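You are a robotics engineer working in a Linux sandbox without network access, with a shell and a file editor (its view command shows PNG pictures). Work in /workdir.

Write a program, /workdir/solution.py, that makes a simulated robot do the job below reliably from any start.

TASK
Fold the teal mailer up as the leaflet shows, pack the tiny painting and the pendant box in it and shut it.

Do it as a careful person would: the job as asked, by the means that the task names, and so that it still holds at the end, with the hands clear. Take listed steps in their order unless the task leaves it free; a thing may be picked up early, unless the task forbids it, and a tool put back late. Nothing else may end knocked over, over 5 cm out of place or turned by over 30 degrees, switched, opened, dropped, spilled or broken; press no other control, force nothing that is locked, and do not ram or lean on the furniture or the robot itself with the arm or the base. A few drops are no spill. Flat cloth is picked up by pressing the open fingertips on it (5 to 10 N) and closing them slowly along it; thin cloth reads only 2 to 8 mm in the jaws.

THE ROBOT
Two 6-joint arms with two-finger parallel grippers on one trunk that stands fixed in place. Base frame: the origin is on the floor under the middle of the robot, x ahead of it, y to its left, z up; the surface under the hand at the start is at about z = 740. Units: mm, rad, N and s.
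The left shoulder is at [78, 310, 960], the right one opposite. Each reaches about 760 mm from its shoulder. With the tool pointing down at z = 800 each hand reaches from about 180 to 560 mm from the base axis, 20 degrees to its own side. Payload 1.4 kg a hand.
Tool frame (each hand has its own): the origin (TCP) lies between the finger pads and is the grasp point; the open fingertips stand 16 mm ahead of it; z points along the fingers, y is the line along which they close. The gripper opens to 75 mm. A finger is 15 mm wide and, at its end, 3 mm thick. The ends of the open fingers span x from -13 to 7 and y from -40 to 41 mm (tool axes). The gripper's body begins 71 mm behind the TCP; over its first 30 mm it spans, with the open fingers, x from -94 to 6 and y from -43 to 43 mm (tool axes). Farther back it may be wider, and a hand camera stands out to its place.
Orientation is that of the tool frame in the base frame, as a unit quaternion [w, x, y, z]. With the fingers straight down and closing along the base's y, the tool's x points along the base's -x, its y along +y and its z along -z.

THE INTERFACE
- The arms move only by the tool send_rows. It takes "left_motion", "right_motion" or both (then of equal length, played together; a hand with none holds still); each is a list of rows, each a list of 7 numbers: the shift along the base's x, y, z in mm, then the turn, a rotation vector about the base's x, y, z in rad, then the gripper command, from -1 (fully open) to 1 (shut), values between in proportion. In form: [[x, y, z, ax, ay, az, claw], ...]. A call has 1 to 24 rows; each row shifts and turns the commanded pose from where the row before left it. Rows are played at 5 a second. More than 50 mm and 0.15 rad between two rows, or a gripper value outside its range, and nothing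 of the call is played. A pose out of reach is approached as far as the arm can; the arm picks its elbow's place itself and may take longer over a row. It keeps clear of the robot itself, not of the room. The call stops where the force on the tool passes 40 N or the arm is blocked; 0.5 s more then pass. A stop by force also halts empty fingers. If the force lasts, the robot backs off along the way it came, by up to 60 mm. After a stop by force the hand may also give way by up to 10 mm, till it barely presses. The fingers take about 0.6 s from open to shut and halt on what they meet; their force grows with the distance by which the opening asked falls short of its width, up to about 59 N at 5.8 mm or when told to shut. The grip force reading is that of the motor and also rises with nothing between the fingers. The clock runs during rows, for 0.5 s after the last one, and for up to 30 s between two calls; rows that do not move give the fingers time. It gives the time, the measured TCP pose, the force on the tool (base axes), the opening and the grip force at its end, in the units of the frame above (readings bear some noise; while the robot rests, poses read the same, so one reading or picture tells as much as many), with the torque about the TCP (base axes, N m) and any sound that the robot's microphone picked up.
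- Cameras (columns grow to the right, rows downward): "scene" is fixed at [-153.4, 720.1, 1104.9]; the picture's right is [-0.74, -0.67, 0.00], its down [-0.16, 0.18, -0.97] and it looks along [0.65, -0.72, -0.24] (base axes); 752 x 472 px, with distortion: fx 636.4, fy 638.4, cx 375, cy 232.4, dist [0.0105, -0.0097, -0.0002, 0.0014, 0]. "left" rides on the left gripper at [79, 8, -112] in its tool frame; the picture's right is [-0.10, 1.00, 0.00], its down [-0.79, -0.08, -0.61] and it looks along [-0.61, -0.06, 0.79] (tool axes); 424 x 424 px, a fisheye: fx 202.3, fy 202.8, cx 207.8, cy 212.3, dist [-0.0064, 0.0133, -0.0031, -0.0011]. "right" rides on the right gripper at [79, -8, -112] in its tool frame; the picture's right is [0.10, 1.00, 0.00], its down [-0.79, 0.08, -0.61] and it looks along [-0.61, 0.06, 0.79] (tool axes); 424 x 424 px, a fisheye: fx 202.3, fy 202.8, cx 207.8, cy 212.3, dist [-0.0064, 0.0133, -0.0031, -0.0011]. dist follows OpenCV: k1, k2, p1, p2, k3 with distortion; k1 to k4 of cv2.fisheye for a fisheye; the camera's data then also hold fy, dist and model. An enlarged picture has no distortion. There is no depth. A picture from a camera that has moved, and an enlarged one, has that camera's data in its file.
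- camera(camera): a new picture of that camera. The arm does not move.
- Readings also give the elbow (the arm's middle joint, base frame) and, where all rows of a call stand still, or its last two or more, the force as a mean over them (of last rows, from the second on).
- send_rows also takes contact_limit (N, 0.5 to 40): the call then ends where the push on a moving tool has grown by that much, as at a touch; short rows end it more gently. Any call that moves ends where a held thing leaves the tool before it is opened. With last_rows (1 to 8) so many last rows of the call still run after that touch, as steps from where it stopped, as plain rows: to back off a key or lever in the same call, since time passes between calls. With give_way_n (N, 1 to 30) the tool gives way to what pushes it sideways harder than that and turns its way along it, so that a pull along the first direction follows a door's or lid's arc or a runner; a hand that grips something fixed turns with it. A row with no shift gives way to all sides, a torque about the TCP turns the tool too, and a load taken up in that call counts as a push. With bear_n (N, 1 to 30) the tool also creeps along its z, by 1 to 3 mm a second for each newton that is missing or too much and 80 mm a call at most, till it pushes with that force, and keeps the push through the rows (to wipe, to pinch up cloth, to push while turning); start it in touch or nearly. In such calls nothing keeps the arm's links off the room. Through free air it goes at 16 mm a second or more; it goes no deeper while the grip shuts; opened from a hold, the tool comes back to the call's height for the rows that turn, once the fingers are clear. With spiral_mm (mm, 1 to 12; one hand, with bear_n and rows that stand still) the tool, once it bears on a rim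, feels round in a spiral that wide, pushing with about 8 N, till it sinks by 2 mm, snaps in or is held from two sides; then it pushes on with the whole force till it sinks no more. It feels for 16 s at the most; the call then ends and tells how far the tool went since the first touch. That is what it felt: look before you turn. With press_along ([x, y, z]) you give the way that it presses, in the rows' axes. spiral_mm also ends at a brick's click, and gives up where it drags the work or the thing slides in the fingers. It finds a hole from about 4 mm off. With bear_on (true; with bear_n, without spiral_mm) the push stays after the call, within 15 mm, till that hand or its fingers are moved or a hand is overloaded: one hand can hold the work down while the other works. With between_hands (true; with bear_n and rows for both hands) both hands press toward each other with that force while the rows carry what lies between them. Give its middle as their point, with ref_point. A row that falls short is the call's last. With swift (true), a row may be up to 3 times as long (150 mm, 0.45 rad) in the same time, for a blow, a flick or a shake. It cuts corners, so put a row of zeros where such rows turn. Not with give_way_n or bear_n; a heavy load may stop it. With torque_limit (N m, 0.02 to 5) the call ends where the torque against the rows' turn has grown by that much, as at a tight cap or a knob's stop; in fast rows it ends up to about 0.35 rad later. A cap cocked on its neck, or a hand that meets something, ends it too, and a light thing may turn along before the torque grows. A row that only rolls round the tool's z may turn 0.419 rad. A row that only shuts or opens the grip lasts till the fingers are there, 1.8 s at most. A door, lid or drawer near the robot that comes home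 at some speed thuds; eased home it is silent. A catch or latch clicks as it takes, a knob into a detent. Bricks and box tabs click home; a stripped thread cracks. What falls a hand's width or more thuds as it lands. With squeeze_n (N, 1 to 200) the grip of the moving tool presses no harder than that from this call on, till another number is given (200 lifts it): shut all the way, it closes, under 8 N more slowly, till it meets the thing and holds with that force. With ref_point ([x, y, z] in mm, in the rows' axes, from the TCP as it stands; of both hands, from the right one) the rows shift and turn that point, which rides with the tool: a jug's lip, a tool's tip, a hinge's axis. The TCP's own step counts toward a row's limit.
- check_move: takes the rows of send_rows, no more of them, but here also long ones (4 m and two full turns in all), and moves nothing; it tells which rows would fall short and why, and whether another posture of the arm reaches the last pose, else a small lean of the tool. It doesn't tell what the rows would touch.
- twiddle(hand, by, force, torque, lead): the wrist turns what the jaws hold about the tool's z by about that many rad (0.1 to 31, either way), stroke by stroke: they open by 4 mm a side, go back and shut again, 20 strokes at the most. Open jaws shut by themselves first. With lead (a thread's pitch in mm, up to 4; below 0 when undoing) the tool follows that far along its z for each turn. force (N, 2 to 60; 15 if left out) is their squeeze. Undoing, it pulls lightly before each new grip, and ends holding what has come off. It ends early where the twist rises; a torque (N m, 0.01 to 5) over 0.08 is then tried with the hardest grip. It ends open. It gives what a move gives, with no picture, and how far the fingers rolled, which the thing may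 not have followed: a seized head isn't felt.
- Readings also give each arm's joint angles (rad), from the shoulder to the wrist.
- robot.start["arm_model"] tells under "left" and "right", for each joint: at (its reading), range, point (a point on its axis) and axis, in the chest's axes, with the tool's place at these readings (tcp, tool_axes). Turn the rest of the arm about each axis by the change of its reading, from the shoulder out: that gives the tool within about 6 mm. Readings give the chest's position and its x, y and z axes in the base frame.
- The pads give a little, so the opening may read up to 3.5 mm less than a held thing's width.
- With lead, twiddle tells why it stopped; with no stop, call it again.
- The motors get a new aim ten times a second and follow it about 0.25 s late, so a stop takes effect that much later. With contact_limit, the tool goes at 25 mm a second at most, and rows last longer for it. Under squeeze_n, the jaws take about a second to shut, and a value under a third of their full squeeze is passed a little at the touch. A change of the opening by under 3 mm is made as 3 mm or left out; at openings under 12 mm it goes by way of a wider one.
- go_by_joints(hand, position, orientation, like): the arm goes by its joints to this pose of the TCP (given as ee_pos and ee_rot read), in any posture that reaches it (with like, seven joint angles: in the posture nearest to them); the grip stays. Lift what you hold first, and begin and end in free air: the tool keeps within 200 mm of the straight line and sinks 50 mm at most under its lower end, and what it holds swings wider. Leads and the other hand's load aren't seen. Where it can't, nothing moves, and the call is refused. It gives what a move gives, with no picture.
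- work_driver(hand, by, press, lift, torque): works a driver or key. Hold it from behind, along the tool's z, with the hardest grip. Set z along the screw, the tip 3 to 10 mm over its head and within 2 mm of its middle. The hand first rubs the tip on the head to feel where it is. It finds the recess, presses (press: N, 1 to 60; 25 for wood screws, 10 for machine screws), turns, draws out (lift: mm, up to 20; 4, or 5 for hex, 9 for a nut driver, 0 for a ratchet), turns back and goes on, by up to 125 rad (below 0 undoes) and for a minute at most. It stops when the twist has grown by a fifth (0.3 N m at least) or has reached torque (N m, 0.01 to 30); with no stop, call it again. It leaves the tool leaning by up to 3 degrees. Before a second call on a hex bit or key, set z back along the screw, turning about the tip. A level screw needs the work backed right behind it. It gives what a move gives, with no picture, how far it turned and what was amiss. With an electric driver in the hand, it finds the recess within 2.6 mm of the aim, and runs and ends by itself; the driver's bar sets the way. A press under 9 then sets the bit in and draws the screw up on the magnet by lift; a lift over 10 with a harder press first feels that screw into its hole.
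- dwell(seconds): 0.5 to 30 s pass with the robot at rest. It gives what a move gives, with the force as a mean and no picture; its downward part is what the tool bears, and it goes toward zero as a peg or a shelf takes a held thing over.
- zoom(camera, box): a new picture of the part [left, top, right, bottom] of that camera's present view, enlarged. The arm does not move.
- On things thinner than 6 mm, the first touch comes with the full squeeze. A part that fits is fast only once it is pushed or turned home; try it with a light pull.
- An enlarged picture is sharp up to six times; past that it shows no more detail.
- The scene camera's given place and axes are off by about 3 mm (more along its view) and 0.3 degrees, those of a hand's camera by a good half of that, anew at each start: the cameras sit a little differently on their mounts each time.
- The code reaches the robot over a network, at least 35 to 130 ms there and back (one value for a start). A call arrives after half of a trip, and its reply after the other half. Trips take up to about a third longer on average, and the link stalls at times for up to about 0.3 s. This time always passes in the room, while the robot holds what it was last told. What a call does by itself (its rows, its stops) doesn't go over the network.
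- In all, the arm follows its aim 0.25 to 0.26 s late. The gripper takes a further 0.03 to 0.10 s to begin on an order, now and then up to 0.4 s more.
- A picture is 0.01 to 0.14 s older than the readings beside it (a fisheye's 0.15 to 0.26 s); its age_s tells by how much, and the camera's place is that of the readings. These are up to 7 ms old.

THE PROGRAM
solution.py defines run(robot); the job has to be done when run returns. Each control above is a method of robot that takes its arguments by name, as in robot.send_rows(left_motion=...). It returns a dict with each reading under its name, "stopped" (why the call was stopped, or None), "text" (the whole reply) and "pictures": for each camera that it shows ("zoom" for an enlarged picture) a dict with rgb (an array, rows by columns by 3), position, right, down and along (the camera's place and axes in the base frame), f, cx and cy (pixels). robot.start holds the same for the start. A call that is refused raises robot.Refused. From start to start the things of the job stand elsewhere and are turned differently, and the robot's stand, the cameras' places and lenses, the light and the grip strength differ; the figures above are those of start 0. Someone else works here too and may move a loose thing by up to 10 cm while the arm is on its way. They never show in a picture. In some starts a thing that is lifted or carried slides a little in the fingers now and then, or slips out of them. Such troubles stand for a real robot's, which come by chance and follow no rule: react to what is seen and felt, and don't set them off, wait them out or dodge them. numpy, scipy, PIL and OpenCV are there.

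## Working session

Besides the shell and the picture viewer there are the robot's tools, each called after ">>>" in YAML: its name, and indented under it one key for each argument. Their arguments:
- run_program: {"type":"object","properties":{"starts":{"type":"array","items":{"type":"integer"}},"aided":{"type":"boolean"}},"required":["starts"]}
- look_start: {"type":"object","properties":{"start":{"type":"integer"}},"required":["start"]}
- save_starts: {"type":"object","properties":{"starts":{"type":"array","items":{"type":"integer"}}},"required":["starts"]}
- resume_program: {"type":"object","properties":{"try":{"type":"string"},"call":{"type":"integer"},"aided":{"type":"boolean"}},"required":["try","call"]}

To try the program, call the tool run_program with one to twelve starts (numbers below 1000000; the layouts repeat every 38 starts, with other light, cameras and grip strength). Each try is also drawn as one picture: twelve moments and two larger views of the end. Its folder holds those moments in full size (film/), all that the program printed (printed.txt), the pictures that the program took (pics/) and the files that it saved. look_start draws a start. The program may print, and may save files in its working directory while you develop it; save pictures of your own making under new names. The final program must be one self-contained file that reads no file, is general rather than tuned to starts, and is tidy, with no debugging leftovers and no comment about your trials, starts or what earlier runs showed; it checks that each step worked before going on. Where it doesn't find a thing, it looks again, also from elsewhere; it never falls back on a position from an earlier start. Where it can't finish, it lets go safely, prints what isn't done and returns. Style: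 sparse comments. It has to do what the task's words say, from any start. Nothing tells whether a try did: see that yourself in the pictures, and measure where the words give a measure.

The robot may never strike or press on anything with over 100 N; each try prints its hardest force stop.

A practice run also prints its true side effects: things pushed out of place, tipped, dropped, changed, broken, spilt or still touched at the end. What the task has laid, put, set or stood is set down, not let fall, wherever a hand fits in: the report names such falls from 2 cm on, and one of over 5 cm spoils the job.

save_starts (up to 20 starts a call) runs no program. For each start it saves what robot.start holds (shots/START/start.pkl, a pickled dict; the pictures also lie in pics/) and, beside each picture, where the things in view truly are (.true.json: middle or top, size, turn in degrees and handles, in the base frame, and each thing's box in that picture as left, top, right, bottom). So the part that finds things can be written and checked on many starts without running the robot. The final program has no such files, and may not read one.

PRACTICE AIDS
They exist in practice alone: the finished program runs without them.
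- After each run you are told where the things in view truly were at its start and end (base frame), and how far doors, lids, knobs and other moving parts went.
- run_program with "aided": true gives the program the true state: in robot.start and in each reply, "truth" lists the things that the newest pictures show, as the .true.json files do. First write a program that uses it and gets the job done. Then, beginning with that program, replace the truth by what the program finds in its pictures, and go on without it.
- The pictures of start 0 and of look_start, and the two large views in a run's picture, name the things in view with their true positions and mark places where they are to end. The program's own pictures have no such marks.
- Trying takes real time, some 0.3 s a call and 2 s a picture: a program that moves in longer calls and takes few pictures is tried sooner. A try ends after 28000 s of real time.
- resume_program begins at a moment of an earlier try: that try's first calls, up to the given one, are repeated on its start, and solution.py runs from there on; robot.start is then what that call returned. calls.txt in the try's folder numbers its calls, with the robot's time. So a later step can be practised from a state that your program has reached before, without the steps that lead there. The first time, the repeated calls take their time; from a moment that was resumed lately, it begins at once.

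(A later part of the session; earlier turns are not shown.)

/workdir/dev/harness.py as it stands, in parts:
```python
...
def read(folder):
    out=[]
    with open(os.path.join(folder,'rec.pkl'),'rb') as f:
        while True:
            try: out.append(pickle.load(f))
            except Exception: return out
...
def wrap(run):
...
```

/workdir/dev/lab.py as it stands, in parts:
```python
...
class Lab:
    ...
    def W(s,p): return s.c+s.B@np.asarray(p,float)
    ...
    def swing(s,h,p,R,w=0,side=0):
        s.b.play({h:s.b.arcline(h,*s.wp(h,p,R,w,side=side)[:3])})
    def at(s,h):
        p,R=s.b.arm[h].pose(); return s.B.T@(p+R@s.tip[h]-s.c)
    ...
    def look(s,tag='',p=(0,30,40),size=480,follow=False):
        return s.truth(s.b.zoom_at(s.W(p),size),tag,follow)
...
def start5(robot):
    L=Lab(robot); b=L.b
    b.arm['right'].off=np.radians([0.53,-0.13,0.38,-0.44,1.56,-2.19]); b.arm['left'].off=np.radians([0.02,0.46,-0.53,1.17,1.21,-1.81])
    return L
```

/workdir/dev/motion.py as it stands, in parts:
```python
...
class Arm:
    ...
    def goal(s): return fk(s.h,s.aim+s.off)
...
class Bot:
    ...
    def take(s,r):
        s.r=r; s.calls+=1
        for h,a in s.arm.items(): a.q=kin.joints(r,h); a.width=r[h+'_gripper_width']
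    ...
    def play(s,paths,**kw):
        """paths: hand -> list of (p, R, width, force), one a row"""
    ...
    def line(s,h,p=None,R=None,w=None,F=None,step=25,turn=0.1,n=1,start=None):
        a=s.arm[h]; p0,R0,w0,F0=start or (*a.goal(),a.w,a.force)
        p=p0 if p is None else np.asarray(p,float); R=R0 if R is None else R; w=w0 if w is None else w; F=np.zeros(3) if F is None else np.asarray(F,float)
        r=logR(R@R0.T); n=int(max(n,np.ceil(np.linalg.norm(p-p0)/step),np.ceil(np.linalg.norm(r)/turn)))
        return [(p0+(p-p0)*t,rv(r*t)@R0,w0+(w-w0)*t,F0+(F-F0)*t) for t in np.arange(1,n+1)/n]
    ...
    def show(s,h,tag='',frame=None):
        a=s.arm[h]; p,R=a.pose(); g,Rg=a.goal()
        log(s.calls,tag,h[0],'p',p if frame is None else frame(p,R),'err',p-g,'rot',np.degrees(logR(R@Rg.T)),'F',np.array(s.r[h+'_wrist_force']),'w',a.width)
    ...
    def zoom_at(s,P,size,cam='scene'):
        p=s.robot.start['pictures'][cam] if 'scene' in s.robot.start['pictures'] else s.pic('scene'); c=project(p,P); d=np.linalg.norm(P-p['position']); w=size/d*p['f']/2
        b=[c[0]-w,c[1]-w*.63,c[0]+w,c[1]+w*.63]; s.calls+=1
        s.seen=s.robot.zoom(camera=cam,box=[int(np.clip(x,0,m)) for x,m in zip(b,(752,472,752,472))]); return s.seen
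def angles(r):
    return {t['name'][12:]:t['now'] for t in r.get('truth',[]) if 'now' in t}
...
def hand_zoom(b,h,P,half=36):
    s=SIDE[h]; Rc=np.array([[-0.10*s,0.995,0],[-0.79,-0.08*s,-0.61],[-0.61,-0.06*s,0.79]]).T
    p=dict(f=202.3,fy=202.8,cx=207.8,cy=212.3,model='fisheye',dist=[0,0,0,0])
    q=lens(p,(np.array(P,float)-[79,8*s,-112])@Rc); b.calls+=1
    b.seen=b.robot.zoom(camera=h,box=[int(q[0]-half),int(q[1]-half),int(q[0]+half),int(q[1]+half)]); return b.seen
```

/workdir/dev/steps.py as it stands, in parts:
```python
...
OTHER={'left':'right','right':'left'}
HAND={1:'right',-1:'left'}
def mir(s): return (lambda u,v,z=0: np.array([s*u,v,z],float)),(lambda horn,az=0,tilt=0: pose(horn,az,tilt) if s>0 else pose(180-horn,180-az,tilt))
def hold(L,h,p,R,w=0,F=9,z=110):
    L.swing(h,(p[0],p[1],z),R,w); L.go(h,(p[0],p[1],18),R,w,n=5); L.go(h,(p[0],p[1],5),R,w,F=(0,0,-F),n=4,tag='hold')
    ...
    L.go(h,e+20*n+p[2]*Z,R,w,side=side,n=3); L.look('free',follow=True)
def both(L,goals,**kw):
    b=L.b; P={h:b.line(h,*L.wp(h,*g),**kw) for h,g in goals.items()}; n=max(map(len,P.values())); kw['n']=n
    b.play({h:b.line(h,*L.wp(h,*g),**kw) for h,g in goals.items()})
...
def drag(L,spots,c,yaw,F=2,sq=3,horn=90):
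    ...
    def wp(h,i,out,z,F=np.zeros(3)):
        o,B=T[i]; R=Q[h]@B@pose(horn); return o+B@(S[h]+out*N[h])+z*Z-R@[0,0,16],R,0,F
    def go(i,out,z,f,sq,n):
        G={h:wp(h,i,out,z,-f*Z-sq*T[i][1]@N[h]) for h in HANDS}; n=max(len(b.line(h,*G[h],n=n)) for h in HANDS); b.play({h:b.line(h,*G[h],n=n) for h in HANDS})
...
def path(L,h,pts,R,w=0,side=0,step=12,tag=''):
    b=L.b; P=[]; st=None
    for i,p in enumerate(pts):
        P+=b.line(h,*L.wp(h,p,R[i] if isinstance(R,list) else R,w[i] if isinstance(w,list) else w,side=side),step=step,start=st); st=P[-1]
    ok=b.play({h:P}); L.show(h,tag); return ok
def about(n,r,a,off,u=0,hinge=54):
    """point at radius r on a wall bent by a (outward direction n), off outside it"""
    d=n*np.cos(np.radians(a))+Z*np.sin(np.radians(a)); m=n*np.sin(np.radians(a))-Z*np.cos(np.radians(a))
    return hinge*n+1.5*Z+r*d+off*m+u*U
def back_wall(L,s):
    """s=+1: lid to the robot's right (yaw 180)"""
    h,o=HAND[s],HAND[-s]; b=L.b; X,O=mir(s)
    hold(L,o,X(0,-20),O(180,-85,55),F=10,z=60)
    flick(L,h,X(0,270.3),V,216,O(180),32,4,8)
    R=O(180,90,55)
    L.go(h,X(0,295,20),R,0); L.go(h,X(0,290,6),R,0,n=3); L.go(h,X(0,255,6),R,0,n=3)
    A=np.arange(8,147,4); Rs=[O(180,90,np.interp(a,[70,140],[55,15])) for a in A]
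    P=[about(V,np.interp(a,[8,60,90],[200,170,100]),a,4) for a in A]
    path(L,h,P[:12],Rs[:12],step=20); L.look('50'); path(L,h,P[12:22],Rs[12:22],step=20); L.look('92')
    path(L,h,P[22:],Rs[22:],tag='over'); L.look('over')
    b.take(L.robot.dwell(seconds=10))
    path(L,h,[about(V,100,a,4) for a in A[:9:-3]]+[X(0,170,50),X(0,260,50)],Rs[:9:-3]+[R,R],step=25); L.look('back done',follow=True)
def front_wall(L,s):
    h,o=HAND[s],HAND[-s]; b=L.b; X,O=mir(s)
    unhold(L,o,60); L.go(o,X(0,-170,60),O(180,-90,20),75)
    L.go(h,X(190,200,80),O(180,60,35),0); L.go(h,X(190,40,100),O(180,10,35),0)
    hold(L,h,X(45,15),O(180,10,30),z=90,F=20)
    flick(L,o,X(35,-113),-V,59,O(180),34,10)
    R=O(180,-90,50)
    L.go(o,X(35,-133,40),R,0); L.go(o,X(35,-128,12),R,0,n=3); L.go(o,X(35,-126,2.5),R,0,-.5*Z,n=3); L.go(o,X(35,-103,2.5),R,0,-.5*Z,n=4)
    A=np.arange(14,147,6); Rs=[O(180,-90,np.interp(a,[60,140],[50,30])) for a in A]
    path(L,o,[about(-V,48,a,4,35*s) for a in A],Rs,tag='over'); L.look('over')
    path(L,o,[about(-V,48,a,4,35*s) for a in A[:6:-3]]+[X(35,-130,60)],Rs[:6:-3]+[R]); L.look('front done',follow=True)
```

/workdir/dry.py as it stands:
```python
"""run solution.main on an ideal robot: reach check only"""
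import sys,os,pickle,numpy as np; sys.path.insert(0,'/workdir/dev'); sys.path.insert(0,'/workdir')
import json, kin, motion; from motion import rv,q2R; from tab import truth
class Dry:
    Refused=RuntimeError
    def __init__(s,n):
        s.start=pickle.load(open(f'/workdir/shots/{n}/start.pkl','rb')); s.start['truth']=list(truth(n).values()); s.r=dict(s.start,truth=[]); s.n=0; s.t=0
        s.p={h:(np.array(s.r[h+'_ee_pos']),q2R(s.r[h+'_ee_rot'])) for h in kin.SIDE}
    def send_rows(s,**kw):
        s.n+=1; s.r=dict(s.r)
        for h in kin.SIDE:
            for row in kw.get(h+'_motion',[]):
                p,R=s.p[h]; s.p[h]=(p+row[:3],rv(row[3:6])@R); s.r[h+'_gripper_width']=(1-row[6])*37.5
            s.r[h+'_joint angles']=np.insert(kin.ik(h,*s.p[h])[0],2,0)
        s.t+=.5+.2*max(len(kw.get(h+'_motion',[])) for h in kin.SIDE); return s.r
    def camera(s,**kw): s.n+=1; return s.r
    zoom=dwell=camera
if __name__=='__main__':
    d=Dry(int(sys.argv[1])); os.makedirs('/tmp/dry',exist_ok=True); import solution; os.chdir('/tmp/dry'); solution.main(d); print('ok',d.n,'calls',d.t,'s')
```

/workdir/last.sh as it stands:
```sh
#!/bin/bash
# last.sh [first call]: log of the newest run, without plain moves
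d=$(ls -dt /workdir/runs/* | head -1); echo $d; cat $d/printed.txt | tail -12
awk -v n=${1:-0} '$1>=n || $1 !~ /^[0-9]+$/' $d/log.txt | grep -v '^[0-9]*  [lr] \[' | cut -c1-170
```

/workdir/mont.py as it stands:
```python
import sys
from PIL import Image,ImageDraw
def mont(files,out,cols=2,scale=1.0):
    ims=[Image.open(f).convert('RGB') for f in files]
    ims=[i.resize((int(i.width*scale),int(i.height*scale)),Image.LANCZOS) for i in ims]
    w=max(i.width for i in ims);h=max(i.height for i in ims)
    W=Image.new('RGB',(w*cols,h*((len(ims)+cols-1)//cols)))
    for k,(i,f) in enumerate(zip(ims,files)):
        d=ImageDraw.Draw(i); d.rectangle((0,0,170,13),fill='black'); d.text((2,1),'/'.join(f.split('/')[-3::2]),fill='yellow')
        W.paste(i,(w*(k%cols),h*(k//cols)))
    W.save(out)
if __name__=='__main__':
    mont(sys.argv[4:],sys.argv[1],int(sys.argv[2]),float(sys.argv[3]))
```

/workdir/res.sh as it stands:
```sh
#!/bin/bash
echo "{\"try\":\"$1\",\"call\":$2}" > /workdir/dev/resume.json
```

>>> resume_program:
  try: "026_start5"
  call: 16
  aided: true

```text
start 5: the program ran to its end; ended at 111 s after 50 calls; force stops 0; side effects: post box is still touched; picture: runs/030_start5/film.png
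truly, at the start (base frame, mm): teal mailer middle [424.0, -20.0, 741.0], turned -95.0 degrees; tiny painting middle [520.0, 312.0, 748.0], turned -130.0 degrees; teal mailer inside top [428.0, -20.0, 743.0], turned -95.0 degrees; pendant box middle [666.0, -204.0, 749.0], turned -121.0 degrees; teal mailer right inner wall middle [408.0, -202.0, 741.0], turned to 0.0 degrees (shut 90.0, open 0.0); teal mailer right wall top middle [411.0, -170.0, 741.0], turned to 0.0 degrees (shut 90.0, open 0.0); teal mailer left inner wall middle [440.0, 162.0, 741.0], turned to 0.0 degrees (shut 90.0, open 0.0); teal mailer right front ear middle [333.0, -121.0, 741.0], turned to -0.0 degrees (shut 90.0, open 0.0); teal mailer right outer wall middle [414.0, -137.0, 741.0], turned to -0.0 degrees (shut 90.0, open 0.0); teal mailer left wall top middle [437.0, 130.0, 741.0], turned to 0.0 degrees (shut 90.0, open 0.0); teal mailer left front ear middle [352.0, 96.0, 741.0], turned to -0.0 degrees (shut 90.0, open 0.0)
truly, at the end (base frame, mm): teal mailer middle [402.0, 66.0, 741.0], turned 179.0 degrees; tiny painting middle [520.0, 312.0, 748.0], turned -130.0 degrees; teal mailer inside top [402.0, 62.0, 743.0], turned 179.0 degrees; pendant box middle [666.0, -204.0, 749.0], turned -121.0 degrees; teal mailer right outer wall middle [284.0, 67.0, 742.0], turned to 0.0 degrees (shut 90.0, open 0.0); teal mailer back wall middle [401.0, -18.0, 742.0], turned to 0.0 degrees (shut 90.0, open 0.0); teal mailer right back ear middle [293.0, -15.0, 742.0], turned to 0.5 degrees (shut 90.0, open 0.0); teal mailer front wall middle [403.0, 149.0, 742.0], turned to 0.0 degrees (shut 90.0, open 0.0); teal mailer right wall top middle [251.0, 67.0, 742.0], turned to 0.0 degrees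 (shut 90.0, open 0.0); teal mailer right front ear middle [294.0, 149.0, 742.0], turned to 0.0 degrees (shut 90.0, open 0.0); teal mailer right inner wall middle [219.0, 67.0, 742.0], turned to 0.0 degrees (shut 90.0, open 0.0); teal mailer right lid wing middle [302.0, -99.0, 742.0], turned to 0.0 degrees (shut 90.0, open 0.0); teal mailer lid middle [401.0, -100.0, 742.0], turned to -0.0 degrees (shut 90.0, open 0.0); teal mailer left front ear middle [511.0, 147.0, 742.0], turned to 0.0 degrees (shut 90.0, open 0.0); teal mailer left back ear middle [510.0, -17.0, 742.0], turned to 0.0 degrees (shut 90.0, open 0.0); teal mailer left outer wall middle [520.0, 65.0, 742.0], turned to 0.0 degrees (shut 90.0, open 0.0)
truly, parts that move: teal mailer right inner wall turns from 90 (shut) to 0 (open) degrees: 0 at the start, 0 to 0 on the way, 0 at the end; teal mailer right wall top turns from 90 (shut) to 0 (open) degrees: 0 at the start, 0 to 0 on the way, 0 at the end; teal mailer left inner wall turns from 90 (shut) to 0 (open) degrees: 0 at the start, 0 to 0 on the way, 0 at the end; teal mailer right front ear turns from 90 (shut) to 0 (open) degrees: -0 at the start, -0 to -0 on the way, 0 at the end; teal mailer right outer wall turns from 90 (shut) to 0 (open) degrees: -0 at the start, -0 to -0 on the way, 0 at the end; teal mailer left wall top turns from 90 (shut) to 0 (open) degrees: 0 at the start, 0 to 0 on the way, 0 at the end; teal mailer left front ear turns from 90 (shut) to 0 (open) degrees: -0 at the start, -0 to -0 on the way, 0 at the end; teal mailer right back ear turns from 90 (shut) to 0 (open) degrees: 0 at the start, 0 to 0.5 on the way, 0.5 at the end
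```

```bash
cd /workdir; ./last.sh 17
```

```text
/workdir/runs/030_start5
19 hold l [  1.8 -23.5  -0.4] err [ 1.8 -3.5 -5.4] F [ 2.4 -1.4 11.1] w 0.0
24 edge r [  1.5 270.5  -1.1] err [ 1.5  0.2 -1.1] F [1.7 5.6 1.3] w 75.1
25 flick r [ -5.4 219.3 111.7] err [ -5.4 -18.2  -2.8] F [ 0.3 -0.7 -1.7] w 75.1
26     held ([402.0, 65.0, 741.0], 179.0, 0) 
29     free ([402.0, 65.0, 741.0], 179.0, 0) 
34     50 ([402.0, 65.0, 741.0], 180.0, 0) 
36     92 ([402.0, 65.0, 741.0], 180.0, 0) 
37 over r [  0.9 -26.9  61. ] err [ 0.9 -2.3 -2.5] F [2.9 3.1 0.6] w 0.0
38     over ([402.0, 65.0, 741.0], 180.0, 0) 
41     back done ([402.0, 65.0, 741.0], 179.0, 0) 
48 hold r [51.2 26.   1.5] err [ 6.2 11.  -3.5] F [ 2.3  1.8 26.8] w 0.0
53 edge l [  33.3 -111.6    0.2] err [-1.7  1.4  0.2] F [  2.4 -10.    1. ] w 75.1
54 flick l [ 29.1 -81.6  23.1] err [-5.9 21.3 -9.9] F [-0.2 -5.7 -3.3] w 74.5
55     held ([402.0, 65.0, 741.0], 180.0, 0) 
58     free ([402.0, 65.0, 741.0], 180.0, 0) 
STOP stopped in row 1 (left hand): the arm was blocked (hand on the other arm); the commanded pose is now the measured one
63 over l [ 34.8 -15.2  32.6] err [-0.2  1.3  0.9] F [3.  0.  0.8] w 0.0
64     over ([402.0, 66.0, 741.0], 179.0, 0) 
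66     front done ([402.0, 66.0, 741.0], 179.0, 0) 
```

```bash
cd /workdir; cat > solution.py <<'E'
import sys; sys.path.insert(0,'/workdir/dev')
from steps import *; import harness, steps
def flick(L,h,edge,n,r,R,upto,F,extra=0):
    b=L.b; o=OTHER[h]; e=np.array(edge,float); side=np.sign(R[:,1]@n); w=75; R=rv(np.radians(5)*np.cross(Z,n))@R
    L.swing(h,e+9*n+40*Z,R,w,side=side); L.go(h,e+9*n+12*Z,R,w,side=side,n=3)
    L.go(h,e+8*n,R,w,-.7*Z,side,n=3); L.go(h,e,R,w,-2*n-.5*Z,side,n=3)
    F0=b.arm[o].force; g=b.arm[o].goal()
    b.play({h:b.line(h,*L.wp(h,e,R,w,-F*n-.5*Z,side),n=3),o:b.line(o,F=F0+L.B@n*F*.4,n=3)}); L.show(h,'edge'); L.show(o)
    hand_zoom(b,h,(0,side*37,12),24)
    for z in (1,2,3,4,6,8,10,13,16,20,25,30,40):
        a=np.arcsin(z/r); d=n*np.cos(a)+Z*np.sin(a)
        b.play({h:[L.wp(h,e-r*n+r*d,R,w,-F*d,side)]}); b.zoom_at(L.W((0,170,10)),380); A=angles(b.seen)
        log(L.robot.n,z,L.at(h),[A.get(k) for k in('back wall','lid','tuck flap')],L.B.T@np.array(b.r[h+'_wrist_force']))
        if z in(2,4,8): hand_zoom(b,h,(0,side*37,12),24)
        if L.at(h)[1]<e[1]-10: break
    raise SystemExit
steps.flick=flick
def main(robot):
    L=start5(robot); b=L.b
    drag(L,{'left':(-134.7,78),'right':(134.7,78)},np.array([385,20]),-145)
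    drag(L,{'left':(0,-102.5),'right':(0,270.3)},np.array([395,70]),180,horn=180)
    back_wall(L,1)
    front_wall(L,1)
run=harness.wrap(main)
E
./res.sh 030_start5 24
```

```text
(no output)
```

>>> resume_program:
  try: "030_start5"
  call: 24
  aided: true

```text
start 5: the program ran to its end; ended at 50 s after 30 calls; force stops 0; side effects: post box is still touched; post box flap is still touched; picture: runs/031_start5/film.png
truly, at the start (base frame, mm): teal mailer middle [424.0, -20.0, 741.0], turned -95.0 degrees; tiny painting middle [520.0, 312.0, 748.0], turned -130.0 degrees; teal mailer inside top [428.0, -20.0, 743.0], turned -95.0 degrees; pendant box middle [666.0, -204.0, 749.0], turned -121.0 degrees; teal mailer right inner wall middle [408.0, -202.0, 741.0], turned to 0.0 degrees (shut 90.0, open 0.0); teal mailer right wall top middle [411.0, -170.0, 741.0], turned to 0.0 degrees (shut 90.0, open 0.0); teal mailer left inner wall middle [440.0, 162.0, 741.0], turned to 0.0 degrees (shut 90.0, open 0.0); teal mailer right front ear middle [333.0, -121.0, 741.0], turned to -0.0 degrees (shut 90.0, open 0.0); teal mailer right outer wall middle [414.0, -137.0, 741.0], turned to -0.0 degrees (shut 90.0, open 0.0); teal mailer left wall top middle [437.0, 130.0, 741.0], turned to 0.0 degrees (shut 90.0, open 0.0); teal mailer left front ear middle [352.0, 96.0, 741.0], turned to -0.0 degrees (shut 90.0, open 0.0)
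truly, at the end (base frame, mm): teal mailer middle [402.0, 65.0, 741.0], turned 179.0 degrees; tiny painting middle [520.0, 312.0, 748.0], turned -130.0 degrees; teal mailer inside top [402.0, 61.0, 743.0], turned 179.0 degrees; pendant box middle [666.0, -204.0, 749.0], turned -121.0 degrees; teal mailer tuck flap middle [399.0, -176.0, 775.0], turned to 1.5 degrees (shut 90.0, open 0.0); teal mailer front wall middle [403.0, 148.0, 742.0], turned to 0.0 degrees (shut 90.0, open 0.0); teal mailer lid middle [400.0, -99.0, 758.0], turned to 6.1 degrees (shut 90.0, open 0.0); teal mailer back wall middle [401.0, -19.0, 744.0], turned to 5.7 degrees (shut 90.0, open 0.0); teal mailer left front ear middle [511.0, 146.0, 742.0], turned to 0.0 degrees (shut 90.0, open 0.0); teal mailer right front ear middle [294.0, 148.0, 742.0], turned to 0.0 degrees (shut 90.0, open 0.0); teal mailer left outer wall middle [520.0, 64.0, 742.0], turned to 0.0 degrees (shut 90.0, open 0.0); teal mailer right lid wing middle [302.0, -99.0, 758.0], turned to 0.0 degrees (shut 90.0, open 0.0); teal mailer right outer wall middle [284.0, 66.0, 742.0], turned to 0.0 degrees (shut 90.0, open 0.0); teal mailer left lid wing middle [499.0, -101.0, 758.0], turned to 0.0 degrees (shut 90.0, open 0.0); teal mailer left wall top middle [553.0, 63.0, 742.0], turned to 0.0 degrees (shut 90.0, open 0.0); teal mailer right wall top middle [251.0, 66.0, 742.0], turned to 0.0 degrees (shut 90.0, open 0.0)
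truly, parts that move: teal mailer right inner wall turns from 90 (shut) to 0 (open) degrees: 0 at the start, 0 to 0 on the way, 0 at the end; teal mailer right wall top turns from 90 (shut) to 0 (open) degrees: 0 at the start, 0 to 0 on the way, 0 at the end; teal mailer left inner wall turns from 90 (shut) to 0 (open) degrees: 0 at the start, 0 to 0 on the way, 0 at the end; teal mailer right front ear turns from 90 (shut) to 0 (open) degrees: -0 at the start, -0 to -0 on the way, 0 at the end; teal mailer right outer wall turns from 90 (shut) to 0 (open) degrees: -0 at the start, -0 to -0 on the way, 0 at the end; teal mailer left wall top turns from 90 (shut) to 0 (open) degrees: 0 at the start, 0 to 0 on the way, 0 at the end; teal mailer left front ear turns from 90 (shut) to 0 (open) degrees: -0 at the start, -0 to -0 on the way, 0 at the end; teal mailer front wall turns from 90 (shut) to 0 (open) degrees: -0 at the start, -0 to -0 on the way, 0 at the end
```

```bash
cd /workdir; ./last.sh 24;  d=$(ls -dt runs/*|head -1); ls $d/pics | grep png | tr '\n' ' '
```

```text
/workdir/runs/031_start5
24 edge r [  1.5 270.5  -1.1] err [ 1.5  0.2 -1.1] F [1.7 5.6 1.3] w 75.1
27 1 [  0.8 270.3   1.1] [0.3, 0.3, -0.0] [ 2.   5.3 -0.9]
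29 2 [  0.6 270.2   2.3] [0.3, 0.3, -0.0] [-0.5  5.  -1.9]
32 3 [  0.6 270.2   2.3] [0.3, 0.3, -0.0] [ 0.1  4.7 -1.9]
34 4 [  0.7 270.3   2.9] [0.5, 0.6, -0.0] [-0.3  4.8 -2. ]
37 6 [  0.6 270.2   6.2] [0.9, 1.0, -0.0] [ 0.5  4.6 -1.3]
39 8 [  0.7 270.3   7.7] [1.2, 1.2, -0.0] [-0.5  4.6 -1.6]
42 10 [  0.3 269.4   9.2] [1.4, 1.4, -0.0] [-0.3  4.7 -1.4]
44 13 [  0.7 269.5  12.6] [1.9, 1.9, -0.0] [ 0.   3.  -1.6]
46 16 [  0.9 269.6  14.9] [2.3, 2.4, -0.0] [-0.2  4.9 -2. ]
48 20 [  0.6 268.7  19.5] [2.8, 3.1, 0.1] [-0.1  5.  -0.9]
50 25 [  1.  268.7  24.2] [3.6, 3.9, 0.5] [-0.8  5.2 -2.1]
52 30 [  0.7 268.2  29.1] [4.2, 4.6, 0.9] [-0.2  5.2 -0.9]
54 40 [  0.8 266.5  39.3] [5.7, 6.1, 1.5] [ 0.   4.7 -1.1]
034_zoom.png 036_zoom.png 038_zoom.png 039_zoom.png 041_zoom.png 043_zoom.png 044_zoom.png 046_zoom.png 049_zoom.png 050_zoom.png 052_zoom.png 054_zoom.png 056_zoom.png 058_zoom.png 060_zoom.png 063_zoom.png 065_zoom.png 
```

```bash
cd /workdir; sed -i 's/for z in (1,2,3,4,6,8,10,13,16,20,25,30,40):/for z in (1,2,3,4,6,8,10,13,16,20,25,30,40,50,60,70,80,90,100,110,120,130,140,150,160):/; s/if L.at(h)\[1\]<e\[1\]-10: break/if z>10 and A.get("back wall",9)<1: break/' solution.py
python3 - <<'E'
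s=open('/workdir/solution.py').read()
s=s.replace("    raise SystemExit","    p=L.at(h); L.go(h,p+8*d,R,w,side=side,n=3); L.go(h,e+20*n+p[2]*Z,R,w,side=side,n=3); L.look('free',follow=True)\n    raise SystemExit").replace("L.W((0,170,10)),380","L.W((0,150,z/2)),400")
open('/workdir/solution.py','w').write(s)
E
./res.sh 031_start5 54
```

```text
(no output)
```

>>> resume_program:
  try: "031_start5"
  call: 30
  aided: true

```text
start 5: the program ran to its end; ended at 54 s after 27 calls; force stops 0; side effects: post box is still touched; picture: runs/032_start5/film.png
truly, at the start (base frame, mm): teal mailer middle [424.0, -20.0, 741.0], turned -95.0 degrees; tiny painting middle [520.0, 312.0, 748.0], turned -130.0 degrees; teal mailer inside top [428.0, -20.0, 743.0], turned -95.0 degrees; pendant box middle [666.0, -204.0, 749.0], turned -121.0 degrees; teal mailer right inner wall middle [408.0, -202.0, 741.0], turned to 0.0 degrees (shut 90.0, open 0.0); teal mailer right wall top middle [411.0, -170.0, 741.0], turned to 0.0 degrees (shut 90.0, open 0.0); teal mailer left inner wall middle [440.0, 162.0, 741.0], turned to 0.0 degrees (shut 90.0, open 0.0); teal mailer right front ear middle [333.0, -121.0, 741.0], turned to -0.0 degrees (shut 90.0, open 0.0); teal mailer right outer wall middle [414.0, -137.0, 741.0], turned to -0.0 degrees (shut 90.0, open 0.0); teal mailer left wall top middle [437.0, 130.0, 741.0], turned to 0.0 degrees (shut 90.0, open 0.0); teal mailer left front ear middle [352.0, 96.0, 741.0], turned to -0.0 degrees (shut 90.0, open 0.0)
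truly, at the end (base frame, mm): teal mailer middle [402.0, 65.0, 741.0], turned 179.0 degrees; tiny painting middle [520.0, 312.0, 748.0], turned -130.0 degrees; teal mailer inside top [402.0, 61.0, 743.0], turned 179.0 degrees; pendant box middle [666.0, -204.0, 749.0], turned -121.0 degrees; teal mailer front wall middle [403.0, 148.0, 742.0], turned to 0.0 degrees (shut 90.0, open 0.0); teal mailer tuck flap middle [399.0, -175.0, 770.0], turned to 0.7 degrees (shut 90.0, open 0.0); teal mailer back wall middle [401.0, -19.0, 741.0], turned to -0.0 degrees (shut 90.0, open 0.0); teal mailer left front ear middle [511.0, 146.0, 742.0], turned to 0.0 degrees (shut 90.0, open 0.0); teal mailer right front ear middle [294.0, 148.0, 742.0], turned to 0.0 degrees (shut 90.0, open 0.0); teal mailer left outer wall middle [520.0, 64.0, 742.0], turned to 0.0 degrees (shut 90.0, open 0.0); teal mailer right outer wall middle [284.0, 66.0, 742.0], turned to 0.0 degrees (shut 90.0, open 0.0); teal mailer lid middle [400.0, -99.0, 753.0], turned to 12.6 degrees (shut 90.0, open 0.0); teal mailer left wall top middle [553.0, 63.0, 742.0], turned to 0.0 degrees (shut 90.0, open 0.0); teal mailer right wall top middle [251.0, 67.0, 742.0], turned to 0.0 degrees (shut 90.0, open 0.0); teal mailer left back ear middle [510.0, -18.0, 742.0], turned to 0.0 degrees (shut 90.0, open 0.0); teal mailer right back ear middle [292.0, -16.0, 742.0], turned to 0.5 degrees (shut 90.0, open 0.0)
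truly, parts that move: teal mailer right inner wall turns from 90 (shut) to 0 (open) degrees: 0 at the start, 0 to 0 on the way, 0 at the end; teal mailer right wall top turns from 90 (shut) to 0 (open) degrees: 0 at the start, 0 to 0 on the way, 0 at the end; teal mailer left inner wall turns from 90 (shut) to 0 (open) degrees: 0 at the start, 0 to 0 on the way, 0 at the end; teal mailer right front ear turns from 90 (shut) to 0 (open) degrees: -0 at the start, -0 to -0 on the way, 0 at the end; teal mailer right outer wall turns from 90 (shut) to 0 (open) degrees: -0 at the start, -0 to -0 on the way, 0 at the end; teal mailer left wall top turns from 90 (shut) to 0 (open) degrees: 0 at the start, 0 to 0 on the way, 0 at the end; teal mailer left front ear turns from 90 (shut) to 0 (open) degrees: -0 at the start, -0 to -0 on the way, 0 at the end; teal mailer tuck flap turns from 90 (shut) to 0 (open) degrees: -0 at the start, -0 to 6.5 on the way, 0.7 at the end
replay args differ from call 27
```

```bash
cd /workdir; ./last.sh 54; tail -3 runs/031_start5/calls.txt; head -3 runs/031_start5/calls.txt
```

```text
/workdir/runs/032_start5
replay args differ from call 27
54 40 [  0.8 266.5  39.3] [5.7, 6.1, 1.5] [ 0.   4.7 -1.1]
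56 50 [  0.5 269.5  12. ] [1.8, 1.9, -0.0] [ 0.   5.  -0.8]
58 60 [  0.5 268.7  21.9] [3.2, 3.6, 0.4] [-0.2  5.5 -1.5]
60 70 [  1.1 267.3  32. ] [4.5, 5.3, 1.2] [0.3 5.3 0.1]
62 80 [  0.1 265.5  42.8] [5.9, 7.0, 2.0] [-0.9  6.  -1.2]
64 90 [  0.9 262.5  51.9] [7.0, 8.7, 2.9] [-0.6  6.  -0.7]
66 100 [  0.6 259.9  61.7] [8.4, 10.2, 3.6] [0.2 5.8 0.1]
68 110 [  1.3 255.8  71.6] [9.6, 12.0, 4.6] [-0.2  5.5 -0.6]
70 120 [  0.4 251.8  82.5] [10.8, 14.1, 5.7] [0.  5.4 0.6]
72 130 [  0.9 245.8  92.8] [11.5, 17.3, 6.4] [1.  5.8 1. ]
74 140 [  0.5 239.1 102.3] [10.1, 23.6, 6.5] [2.5 7.8 3.3]
76 150 [  1.  229.8 111.7] [7.2, 32.3, 6.5] [2.4 6.4 2.3]
78 160 [  0.9 218.4 122.2] [5.4, 40.3, 6.5] [2.8 5.  2.6]
81     free ([402.0, 65.0, 741.0], 179.0, 0) lid=13
52 49.2 s zoom
53 50.0 s send_rows
54 50.0 s zoom
1 3.8 s send_rows
2 5.0 s send_rows
3 6.2 s send_rows
```

```bash
cd /workdir
python3 - <<'E'
s=open('/workdir/dev/steps.py').read()
a=s.index('def flick('); b=s.index('def both(')
s=s[:a]+'''def flick(L,h,R,F=6):
    b=L.b; o=OTHER[h]; n=V; e=270.3*V; side=np.sign(R[:,1]@n); w=75; R=rv(np.radians(5)*np.cross(Z,n))@R
    L.swing(h,e+9*n+40*Z,R,w,side=side); L.go(h,e+9*n+12*Z,R,w,side=side,n=3)
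    L.go(h,e+8*n,R,w,-.7*Z,side,n=3); L.go(h,e,R,w,-2*n-.5*Z,side,n=3)
    F0=b.arm[o].force
    b.play({h:b.line(h,*L.wp(h,e,R,w,-.7*F*n-.5*Z,side),n=3),o:b.line(o,F=F0+L.B@n*F*.35,n=3)}); L.show(h,'edge'); L.show(o)
    P=[]
    for z in [.3,.6,1,1.5,2,3,4.5,7,10,14,19,25,*range(32,113,8)]:
        v=np.interp(z,[0,12,32,52,72,83,93,102,112],[270.3,269.8,267.3,262.5,255.8,251.8,245.8,239,230]); t=np.radians(z*.18); d=n*np.cos(t)+Z*np.sin(t)
        P.append(L.wp(h,(0,v,z),R,w,-F*min(1,.7+z/60)*d,side))
    b.play({h:P}); L.show(h,'flick'); L.look('held',(0,150,50))
    p=L.at(h); b.play({h:b.line(h,*L.wp(h,p+8*n+8*Z,R,w,side=side),n=3),o:b.line(o,F=F0,n=3)})
    L.go(h,e+20*n+p[2]*Z,R,w,side=side,n=3); L.look('free',(0,150,50),follow=True)
'''+s[b:]
a=s.index('def back_wall('); b=s.index('def front_wall(')
s=s[:a]+'''def back_wall(L,s):
    """s=+1: lid to the robot's right (yaw 180)"""
    h,o=HAND[s],HAND[-s]; b=L.b; X,O=mir(s)
    hold(L,o,X(0,-20),O(180,-85,55),F=10,z=60)
    flick(L,h,O(180))
    R=O(180,90,55); R2=O(180,90,68)
    L.go(h,X(0,295,25),R,0); L.go(h,X(0,290,7),R,0,n=3); L.go(h,X(0,255,7),R,0,n=3)
    path(L,h,[X(0,245,35),X(0,215,75),X(0,185,75)],[R,R2,R2],step=20); L.look('lid up',(0,100,50))
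    path(L,h,[X(0,135,30),about(V,78,22,4)],R2,step=20); L.look('in',(0,100,50))
    A=np.arange(28,147,6); Rs=[O(180,90,np.interp(a,[30,140],[68,15])) for a in A]
    P=[about(V,np.interp(a,[28,60],[74,52]),a,4) for a in A]
    path(L,h,P[:6],Rs[:6],step=20); L.look('58'); path(L,h,P[6:12],Rs[6:12],step=20); L.look('94')
    path(L,h,P[12:],Rs[12:],tag='over'); L.look('over')
    b.take(L.robot.dwell(seconds=10))
    path(L,h,P[:3:-3]+[X(0,140,35),X(0,230,50)],Rs[:3:-3]+[R,R],step=25); L.look('back done',(0,60,80),follow=True)
'''+s[b:]
open('/workdir/dev/steps.py','w').write(s)
E
cat > solution.py <<'E'
import sys; sys.path.insert(0,'/workdir/dev')
from steps import *; import harness
def main(robot):
    L=start5(robot); b=L.b
    drag(L,{'left':(-134.7,78),'right':(134.7,78)},np.array([385,20]),-145)
    drag(L,{'left':(0,-102.5),'right':(0,270.3)},np.array([395,70]),180,horn=180)
    back_wall(L,1)
run=harness.wrap(main)
E
python3 dry.py 5 2>&1 | tail -4; ./res.sh 030_start5 23
```

```text
ok 45 calls 60.000000000000014 s
```

>>> resume_program:
  try: "030_start5"
  call: 23
  aided: true

```text
start 5: the program ran to its end; ended at 76 s after 22 calls; force stops 0; side effects: post box is still touched; picture: runs/033_start5/film.png
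truly, at the start (base frame, mm): teal mailer middle [424.0, -20.0, 741.0], turned -95.0 degrees; tiny painting middle [520.0, 312.0, 748.0], turned -130.0 degrees; teal mailer inside top [428.0, -20.0, 743.0], turned -95.0 degrees; pendant box middle [666.0, -204.0, 749.0], turned -121.0 degrees; teal mailer right inner wall middle [408.0, -202.0, 741.0], turned to 0.0 degrees (shut 90.0, open 0.0); teal mailer right wall top middle [411.0, -170.0, 741.0], turned to 0.0 degrees (shut 90.0, open 0.0); teal mailer left inner wall middle [440.0, 162.0, 741.0], turned to 0.0 degrees (shut 90.0, open 0.0); teal mailer right front ear middle [333.0, -121.0, 741.0], turned to -0.0 degrees (shut 90.0, open 0.0); teal mailer right outer wall middle [414.0, -137.0, 741.0], turned to -0.0 degrees (shut 90.0, open 0.0); teal mailer left wall top middle [437.0, 130.0, 741.0], turned to 0.0 degrees (shut 90.0, open 0.0); teal mailer left front ear middle [352.0, 96.0, 741.0], turned to -0.0 degrees (shut 90.0, open 0.0)
truly, at the end (base frame, mm): teal mailer middle [406.0, 123.0, 741.0], turned -179.0 degrees; tiny painting middle [520.0, 312.0, 748.0], turned -130.0 degrees; teal mailer inside top [406.0, 119.0, 743.0], turned -179.0 degrees; pendant box middle [666.0, -204.0, 749.0], turned -121.0 degrees; teal mailer back wall middle [407.0, 40.0, 742.0], turned to 0.5 degrees (shut 90.0, open 0.0); teal mailer front wall middle [405.0, 206.0, 742.0], turned to 0.1 degrees (shut 90.0, open 0.0); teal mailer lid middle [408.0, -5.0, 792.0], turned to 72.9 degrees (shut 90.0, open 0.0); teal mailer left outer wall middle [524.0, 125.0, 742.0], turned to 0.1 degrees (shut 90.0, open 0.0); teal mailer left back ear middle [516.0, 43.0, 742.0], turned to 0.2 degrees (shut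 90.0, open 0.0); teal mailer right outer wall middle [288.0, 121.0, 742.0], turned to 0.1 degrees (shut 90.0, open 0.0); teal mailer right back ear middle [299.0, 39.0, 742.0], turned to 0.5 degrees (shut 90.0, open 0.0); teal mailer left front ear middle [513.0, 207.0, 742.0], turned to 0.1 degrees (shut 90.0, open 0.0); teal mailer left wall top middle [557.0, 126.0, 742.0], turned to 0.0 degrees (shut 90.0, open 0.0); teal mailer left lid wing middle [507.0, -3.0, 793.0], turned to 0.0 degrees (shut 90.0, open 0.0); teal mailer right front ear middle [296.0, 204.0, 742.0], turned to 0.0 degrees (shut 90.0, open 0.0); teal mailer right lid wing middle [309.0, -6.0, 793.0], turned to 0.0 degrees (shut 90.0, open 0.0)
truly, parts that move: teal mailer right inner wall turns from 90 (shut) to 0 (open) degrees: 0 at the start, 0 to 0 on the way, 0 at the end; teal mailer right wall top turns from 90 (shut) to 0 (open) degrees: 0 at the start, 0 to 0 on the way, 0 at the end; teal mailer left inner wall turns from 90 (shut) to 0 (open) degrees: 0 at the start, 0 to 0 on the way, 0 at the end; teal mailer right front ear turns from 90 (shut) to 0 (open) degrees: -0 at the start, -0 to -0 on the way, 0 at the end; teal mailer right outer wall turns from 90 (shut) to 0 (open) degrees: -0 at the start, -0 to 0.1 on the way, 0.1 at the end; teal mailer left wall top turns from 90 (shut) to 0 (open) degrees: 0 at the start, 0 to 0 on the way, 0 at the end; teal mailer left front ear turns from 90 (shut) to 0 (open) degrees: -0 at the start, -0 to 0.1 on the way, 0.1 at the end; teal mailer front wall turns from 90 (shut) to 0 (open) degrees: -0 at the start, -0 to 0.1 on the way, 0.1 at the end
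```

```bash
cd /workdir; ./last.sh 23
```

```text
/workdir/runs/033_start5
24 edge r [  0.8 270.3  -0.5] err [ 0.8 -0.  -0.5] F [2.1 5.2 0.3] w 75.1
25 flick r [  0.7 230.8 111.8] err [ 0.7  0.8 -0.2] F [0.4 5.8 1.2] w 75.1
26     held ([402.0, 65.0, 741.0], 179.0, 0) back=8 lid=32 tuck=6
29     free ([402.0, 65.0, 741.0], 179.0, 0) lid=7
34     lid up ([402.0, 65.0, 741.0], 179.0, 0) back=12 lid=26
36     in ([405.0, 101.0, 741.0], -180.0, 0) lid=35 tuck=4
38     58 ([406.0, 123.0, 741.0], -179.0, 0) back=8 lid=50
40     94 ([406.0, 123.0, 741.0], -179.0, 0) back=13 lid=64 tuck=2
41 over r [-0.1 33.6 33.6] err [-0.1 18.1 -3.1] F [3.1 5.2 1.9] w 0.0
42     over ([406.0, 123.0, 741.0], -179.0, 0) back=5 lid=125
45     back done ([406.0, 123.0, 741.0], -179.0, 0) lid=73
```

```bash
cd /workdir; f=($(ls runs/033_start5/pics/*zoom.png)); echo ${f[@]}; python3 mont.py v/a.png 2 0.8 ${f[2]} ${f[3]} ${f[4]} ${f[6]}
```

```text
runs/033_start5/pics/036_zoom.png runs/033_start5/pics/039_zoom.png runs/033_start5/pics/045_zoom.png runs/033_start5/pics/048_zoom.png runs/033_start5/pics/050_zoom.png runs/033_start5/pics/052_zoom.png runs/033_start5/pics/055_zoom.png runs/033_start5/pics/059_zoom.png
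```

View /workdir/v/a.png

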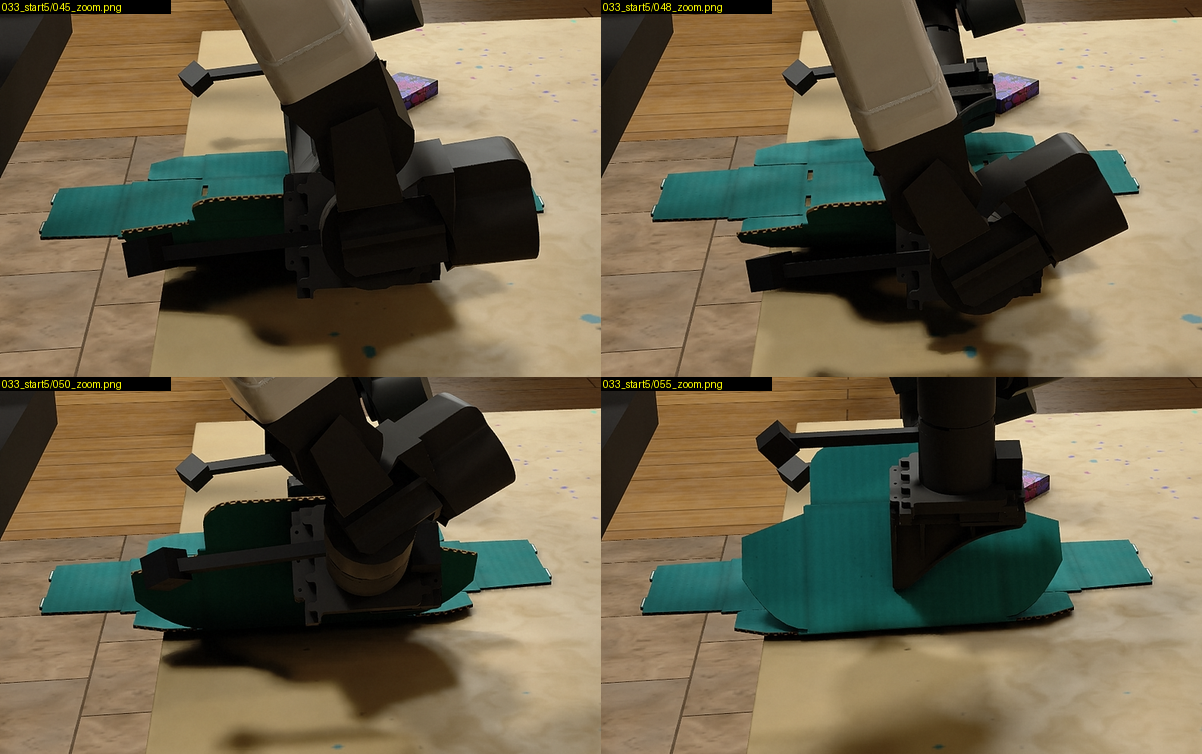

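```bash
cd /workdir; python3 - <<'E'
s=open('/workdir/dev/steps.py').read()
s=s.replace("[X(0,245,35),X(0,215,75),X(0,185,75)],[R,R2,R2]","[X(0,245,35),X(0,225,80),X(0,195,118),X(0,165,105)],[R,R2,R2,R2]").replace("[X(0,135,30),about(V,78,22,4)],R2","[X(0,128,42),about(V,74,24,4)],R2")
open('/workdir/dev/steps.py','w').write(s)
E
python3 dry.py 5 2>&1 | tail -4; ./res.sh 033_start5 32
```

```text
ok 45 calls 60.600000000000016 s
```

>>> resume_program:
  try: "033_start5"
  call: 32
  aided: true

```text
start 5: the program ran to its end; ended at 77 s after 13 calls; force stops 0; side effects: post box is still touched; picture: runs/034_start5/film.png
truly, at the start (base frame, mm): teal mailer middle [424.0, -20.0, 741.0], turned -95.0 degrees; tiny painting middle [520.0, 312.0, 748.0], turned -130.0 degrees; teal mailer inside top [428.0, -20.0, 743.0], turned -95.0 degrees; pendant box middle [666.0, -204.0, 749.0], turned -121.0 degrees; teal mailer right inner wall middle [408.0, -202.0, 741.0], turned to 0.0 degrees (shut 90.0, open 0.0); teal mailer right wall top middle [411.0, -170.0, 741.0], turned to 0.0 degrees (shut 90.0, open 0.0); teal mailer left inner wall middle [440.0, 162.0, 741.0], turned to 0.0 degrees (shut 90.0, open 0.0); teal mailer right front ear middle [333.0, -121.0, 741.0], turned to -0.0 degrees (shut 90.0, open 0.0); teal mailer right outer wall middle [414.0, -137.0, 741.0], turned to -0.0 degrees (shut 90.0, open 0.0); teal mailer left wall top middle [437.0, 130.0, 741.0], turned to 0.0 degrees (shut 90.0, open 0.0); teal mailer left front ear middle [352.0, 96.0, 741.0], turned to -0.0 degrees (shut 90.0, open 0.0)
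truly, at the end (base frame, mm): teal mailer middle [404.0, 71.0, 741.0], turned -179.0 degrees; tiny painting middle [520.0, 312.0, 748.0], turned -130.0 degrees; teal mailer inside top [404.0, 67.0, 743.0], turned -179.0 degrees; pendant box middle [666.0, -204.0, 749.0], turned -121.0 degrees; teal mailer front wall middle [403.0, 154.0, 742.0], turned to 0.1 degrees (shut 90.0, open 0.0); teal mailer back wall middle [405.0, 10.0, 771.0], turned to 78.0 degrees (shut 90.0, open 0.0); teal mailer left outer wall middle [522.0, 72.0, 742.0], turned to 0.0 degrees (shut 90.0, open 0.0); teal mailer right front ear middle [294.0, 151.0, 742.0], turned to 0.0 degrees (shut 90.0, open 0.0); teal mailer right outer wall middle [286.0, 69.0, 741.0], turned to -0.0 degrees (shut 90.0, open 0.0); teal mailer lid middle [405.0, 5.0, 852.0], turned to 12.4 degrees (shut 90.0, open 0.0); teal mailer left back ear middle [513.0, 12.0, 769.0], turned to -0.2 degrees (shut 90.0, open 0.0); teal mailer right back ear middle [296.0, 9.0, 769.0], turned to -0.2 degrees (shut 90.0, open 0.0); teal mailer right wall top middle [253.0, 69.0, 741.0], turned to 0.0 degrees (shut 90.0, open 0.0); teal mailer left lid wing middle [503.0, 6.0, 852.0], turned to 0.0 degrees (shut 90.0, open 0.0); teal mailer right lid wing middle [306.0, 4.0, 852.0], turned to 0.0 degrees (shut 90.0, open 0.0); teal mailer left inner wall middle [587.0, 73.0, 742.0], turned to -0.0 degrees (shut 90.0, open 0.0)
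truly, parts that move: teal mailer right inner wall turns from 90 (shut) to 0 (open) degrees: 0 at the start, 0 to 0 on the way, 0 at the end; teal mailer right wall top turns from 90 (shut) to 0 (open) degrees: 0 at the start, 0 to 0 on the way, 0 at the end; teal mailer left inner wall turns from 90 (shut) to 0 (open) degrees: 0 at the start, 0 to 0 on the way, -0 at the end; teal mailer right front ear turns from 90 (shut) to 0 (open) degrees: -0 at the start, -0 to -0 on the way, 0 at the end; teal mailer right outer wall turns from 90 (shut) to 0 (open) degrees: -0 at the start, -0 to 0.1 on the way, -0 at the end; teal mailer left wall top turns from 90 (shut) to 0 (open) degrees: 0 at the start, 0 to 0 on the way, -0 at the end; teal mailer left front ear turns from 90 (shut) to 0 (open) degrees: -0 at the start, -0 to -0 on the way, 0 at the end; teal mailer tuck flap turns from 90 (shut) to 0 (open) degrees: -0 at the start, -0 to 6.3 on the way, 1 at the end
```

```bash
cd /workdir; ./last.sh 32
```

```text
/workdir/runs/034_start5
34     lid up ([402.0, 65.0, 742.0], 179.0, 0) back=21 lid=34
36     in ([402.0, 65.0, 741.0], 180.0, 0) back=17 lid=28
38     58 ([404.0, 71.0, 741.0], -179.0, 0) back=42 lid=19
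40     94 ([404.0, 71.0, 741.0], -179.0, 0) back=80 lid=14
41 over r [ 0.1 10.  44.9] err [ 0.1 -5.5  8.2] F [3.5 1.7 3.7] w 0.0
42     over ([404.0, 71.0, 741.0], -179.0, 0) back=133 lid=14
45     back done ([404.0, 71.0, 741.0], -179.0, 0) back=78 lid=12
```

```bash
cd /workdir; cp solution.py v/sol_main.py; python3 - <<'E'
s=open('/workdir/dev/steps.py').read()
old=s[s.index("    b.take(L.robot.dwell(seconds=10))"):s.index("def front_wall")]
new='''    for k,t in enumerate((0,0,5,30,90)):
        L.go(h,about(V,52,146,4),Rs[-1],0,F=(0,-1.5,-2),n=4); L.look('pressed')
        for i in range(int(np.ceil(t/30))): b.take(L.robot.dwell(seconds=min(t,30)))
        path(L,h,P[:4:-3],Rs[:4:-3],step=25); L.look('after %d'%t)
        if k in(0,4): b.take(L.robot.dwell(seconds=30)); L.look('later')
        path(L,h,P[6::3],Rs[6::3],step=15)
    raise SystemExit
'''
open('/workdir/v/steps_keep.py','w').write(s)
open('/workdir/dev/steps.py','w').write(s.replace(old,new))
E
./res.sh 034_start5 42
```

```text
(no output)
```

>>> resume_program:
  try: "034_start5"
  call: 42
  aided: true

```text
start 5: the program ran to its end; ended at 283 s after 34 calls; force stops 0; side effects: post box is still touched; post box back is still touched; picture: runs/035_start5/film.png
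truly, at the start (base frame, mm): teal mailer middle [424.0, -20.0, 741.0], turned -95.0 degrees; tiny painting middle [520.0, 312.0, 748.0], turned -130.0 degrees; teal mailer inside top [428.0, -20.0, 743.0], turned -95.0 degrees; pendant box middle [666.0, -204.0, 749.0], turned -121.0 degrees; teal mailer right inner wall middle [408.0, -202.0, 741.0], turned to 0.0 degrees (shut 90.0, open 0.0); teal mailer right wall top middle [411.0, -170.0, 741.0], turned to 0.0 degrees (shut 90.0, open 0.0); teal mailer left inner wall middle [440.0, 162.0, 741.0], turned to 0.0 degrees (shut 90.0, open 0.0); teal mailer right front ear middle [333.0, -121.0, 741.0], turned to -0.0 degrees (shut 90.0, open 0.0); teal mailer right outer wall middle [414.0, -137.0, 741.0], turned to -0.0 degrees (shut 90.0, open 0.0); teal mailer left wall top middle [437.0, 130.0, 741.0], turned to 0.0 degrees (shut 90.0, open 0.0); teal mailer left front ear middle [352.0, 96.0, 741.0], turned to -0.0 degrees (shut 90.0, open 0.0)
truly, at the end (base frame, mm): teal mailer middle [404.0, 71.0, 741.0], turned -179.0 degrees; tiny painting middle [520.0, 312.0, 748.0], turned -130.0 degrees; teal mailer inside top [404.0, 67.0, 743.0], turned -179.0 degrees; pendant box middle [666.0, -204.0, 749.0], turned -121.0 degrees; teal mailer back wall middle [405.0, 35.0, 765.0], turned to 129.2 degrees (shut 90.0, open 0.0); teal mailer front wall middle [403.0, 154.0, 742.0], turned to 0.1 degrees (shut 90.0, open 0.0); teal mailer lid middle [404.0, 94.0, 821.0], turned to 11.4 degrees (shut 90.0, open 0.0); teal mailer left lid wing middle [503.0, 96.0, 821.0], turned to 0.0 degrees (shut 90.0, open 0.0); teal mailer left back ear middle [513.0, 35.0, 764.0], turned to -1.1 degrees (shut 90.0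, open 0.0); teal mailer right lid wing middle [305.0, 94.0, 821.0], turned to 0.0 degrees (shut 90.0, open 0.0); teal mailer right back ear middle [296.0, 33.0, 764.0], turned to -1.1 degrees (shut 90.0, open 0.0); teal mailer left front ear middle [512.0, 154.0, 742.0], turned to 0.0 degrees (shut 90.0, open 0.0); teal mailer left outer wall middle [522.0, 72.0, 742.0], turned to 0.0 degrees (shut 90.0, open 0.0); teal mailer right front ear middle [295.0, 151.0, 742.0], turned to 0.0 degrees (shut 90.0, open 0.0); teal mailer right outer wall middle [286.0, 69.0, 742.0], turned to 0.0 degrees (shut 90.0, open 0.0); teal mailer tuck flap middle [403.0, 155.0, 870.0], turned to 1.0 degrees (shut 90.0, open 0.0)
truly, parts that move: teal mailer right inner wall turns from 90 (shut) to 0 (open) degrees: 0 at the start, 0 to 0 on the way, 0 at the end; teal mailer right wall top turns from 90 (shut) to 0 (open) degrees: 0 at the start, 0 to 0 on the way, 0 at the end; teal mailer left inner wall turns from 90 (shut) to 0 (open) degrees: 0 at the start, 0 to 0 on the way, 0 at the end; teal mailer right front ear turns from 90 (shut) to 0 (open) degrees: -0 at the start, -0 to -0 on the way, 0 at the end; teal mailer right outer wall turns from 90 (shut) to 0 (open) degrees: -0 at the start, -0 to 0.1 on the way, 0 at the end; teal mailer left wall top turns from 90 (shut) to 0 (open) degrees: 0 at the start, 0 to 0 on the way, 0 at the end; teal mailer left front ear turns from 90 (shut) to 0 (open) degrees: -0 at the start, -0 to -0 on the way, 0 at the end; teal mailer tuck flap turns from 90 (shut) to 0 (open) degrees: 0.5 at the start, 0.5 to 1.4 on the way, 1 at the end
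```

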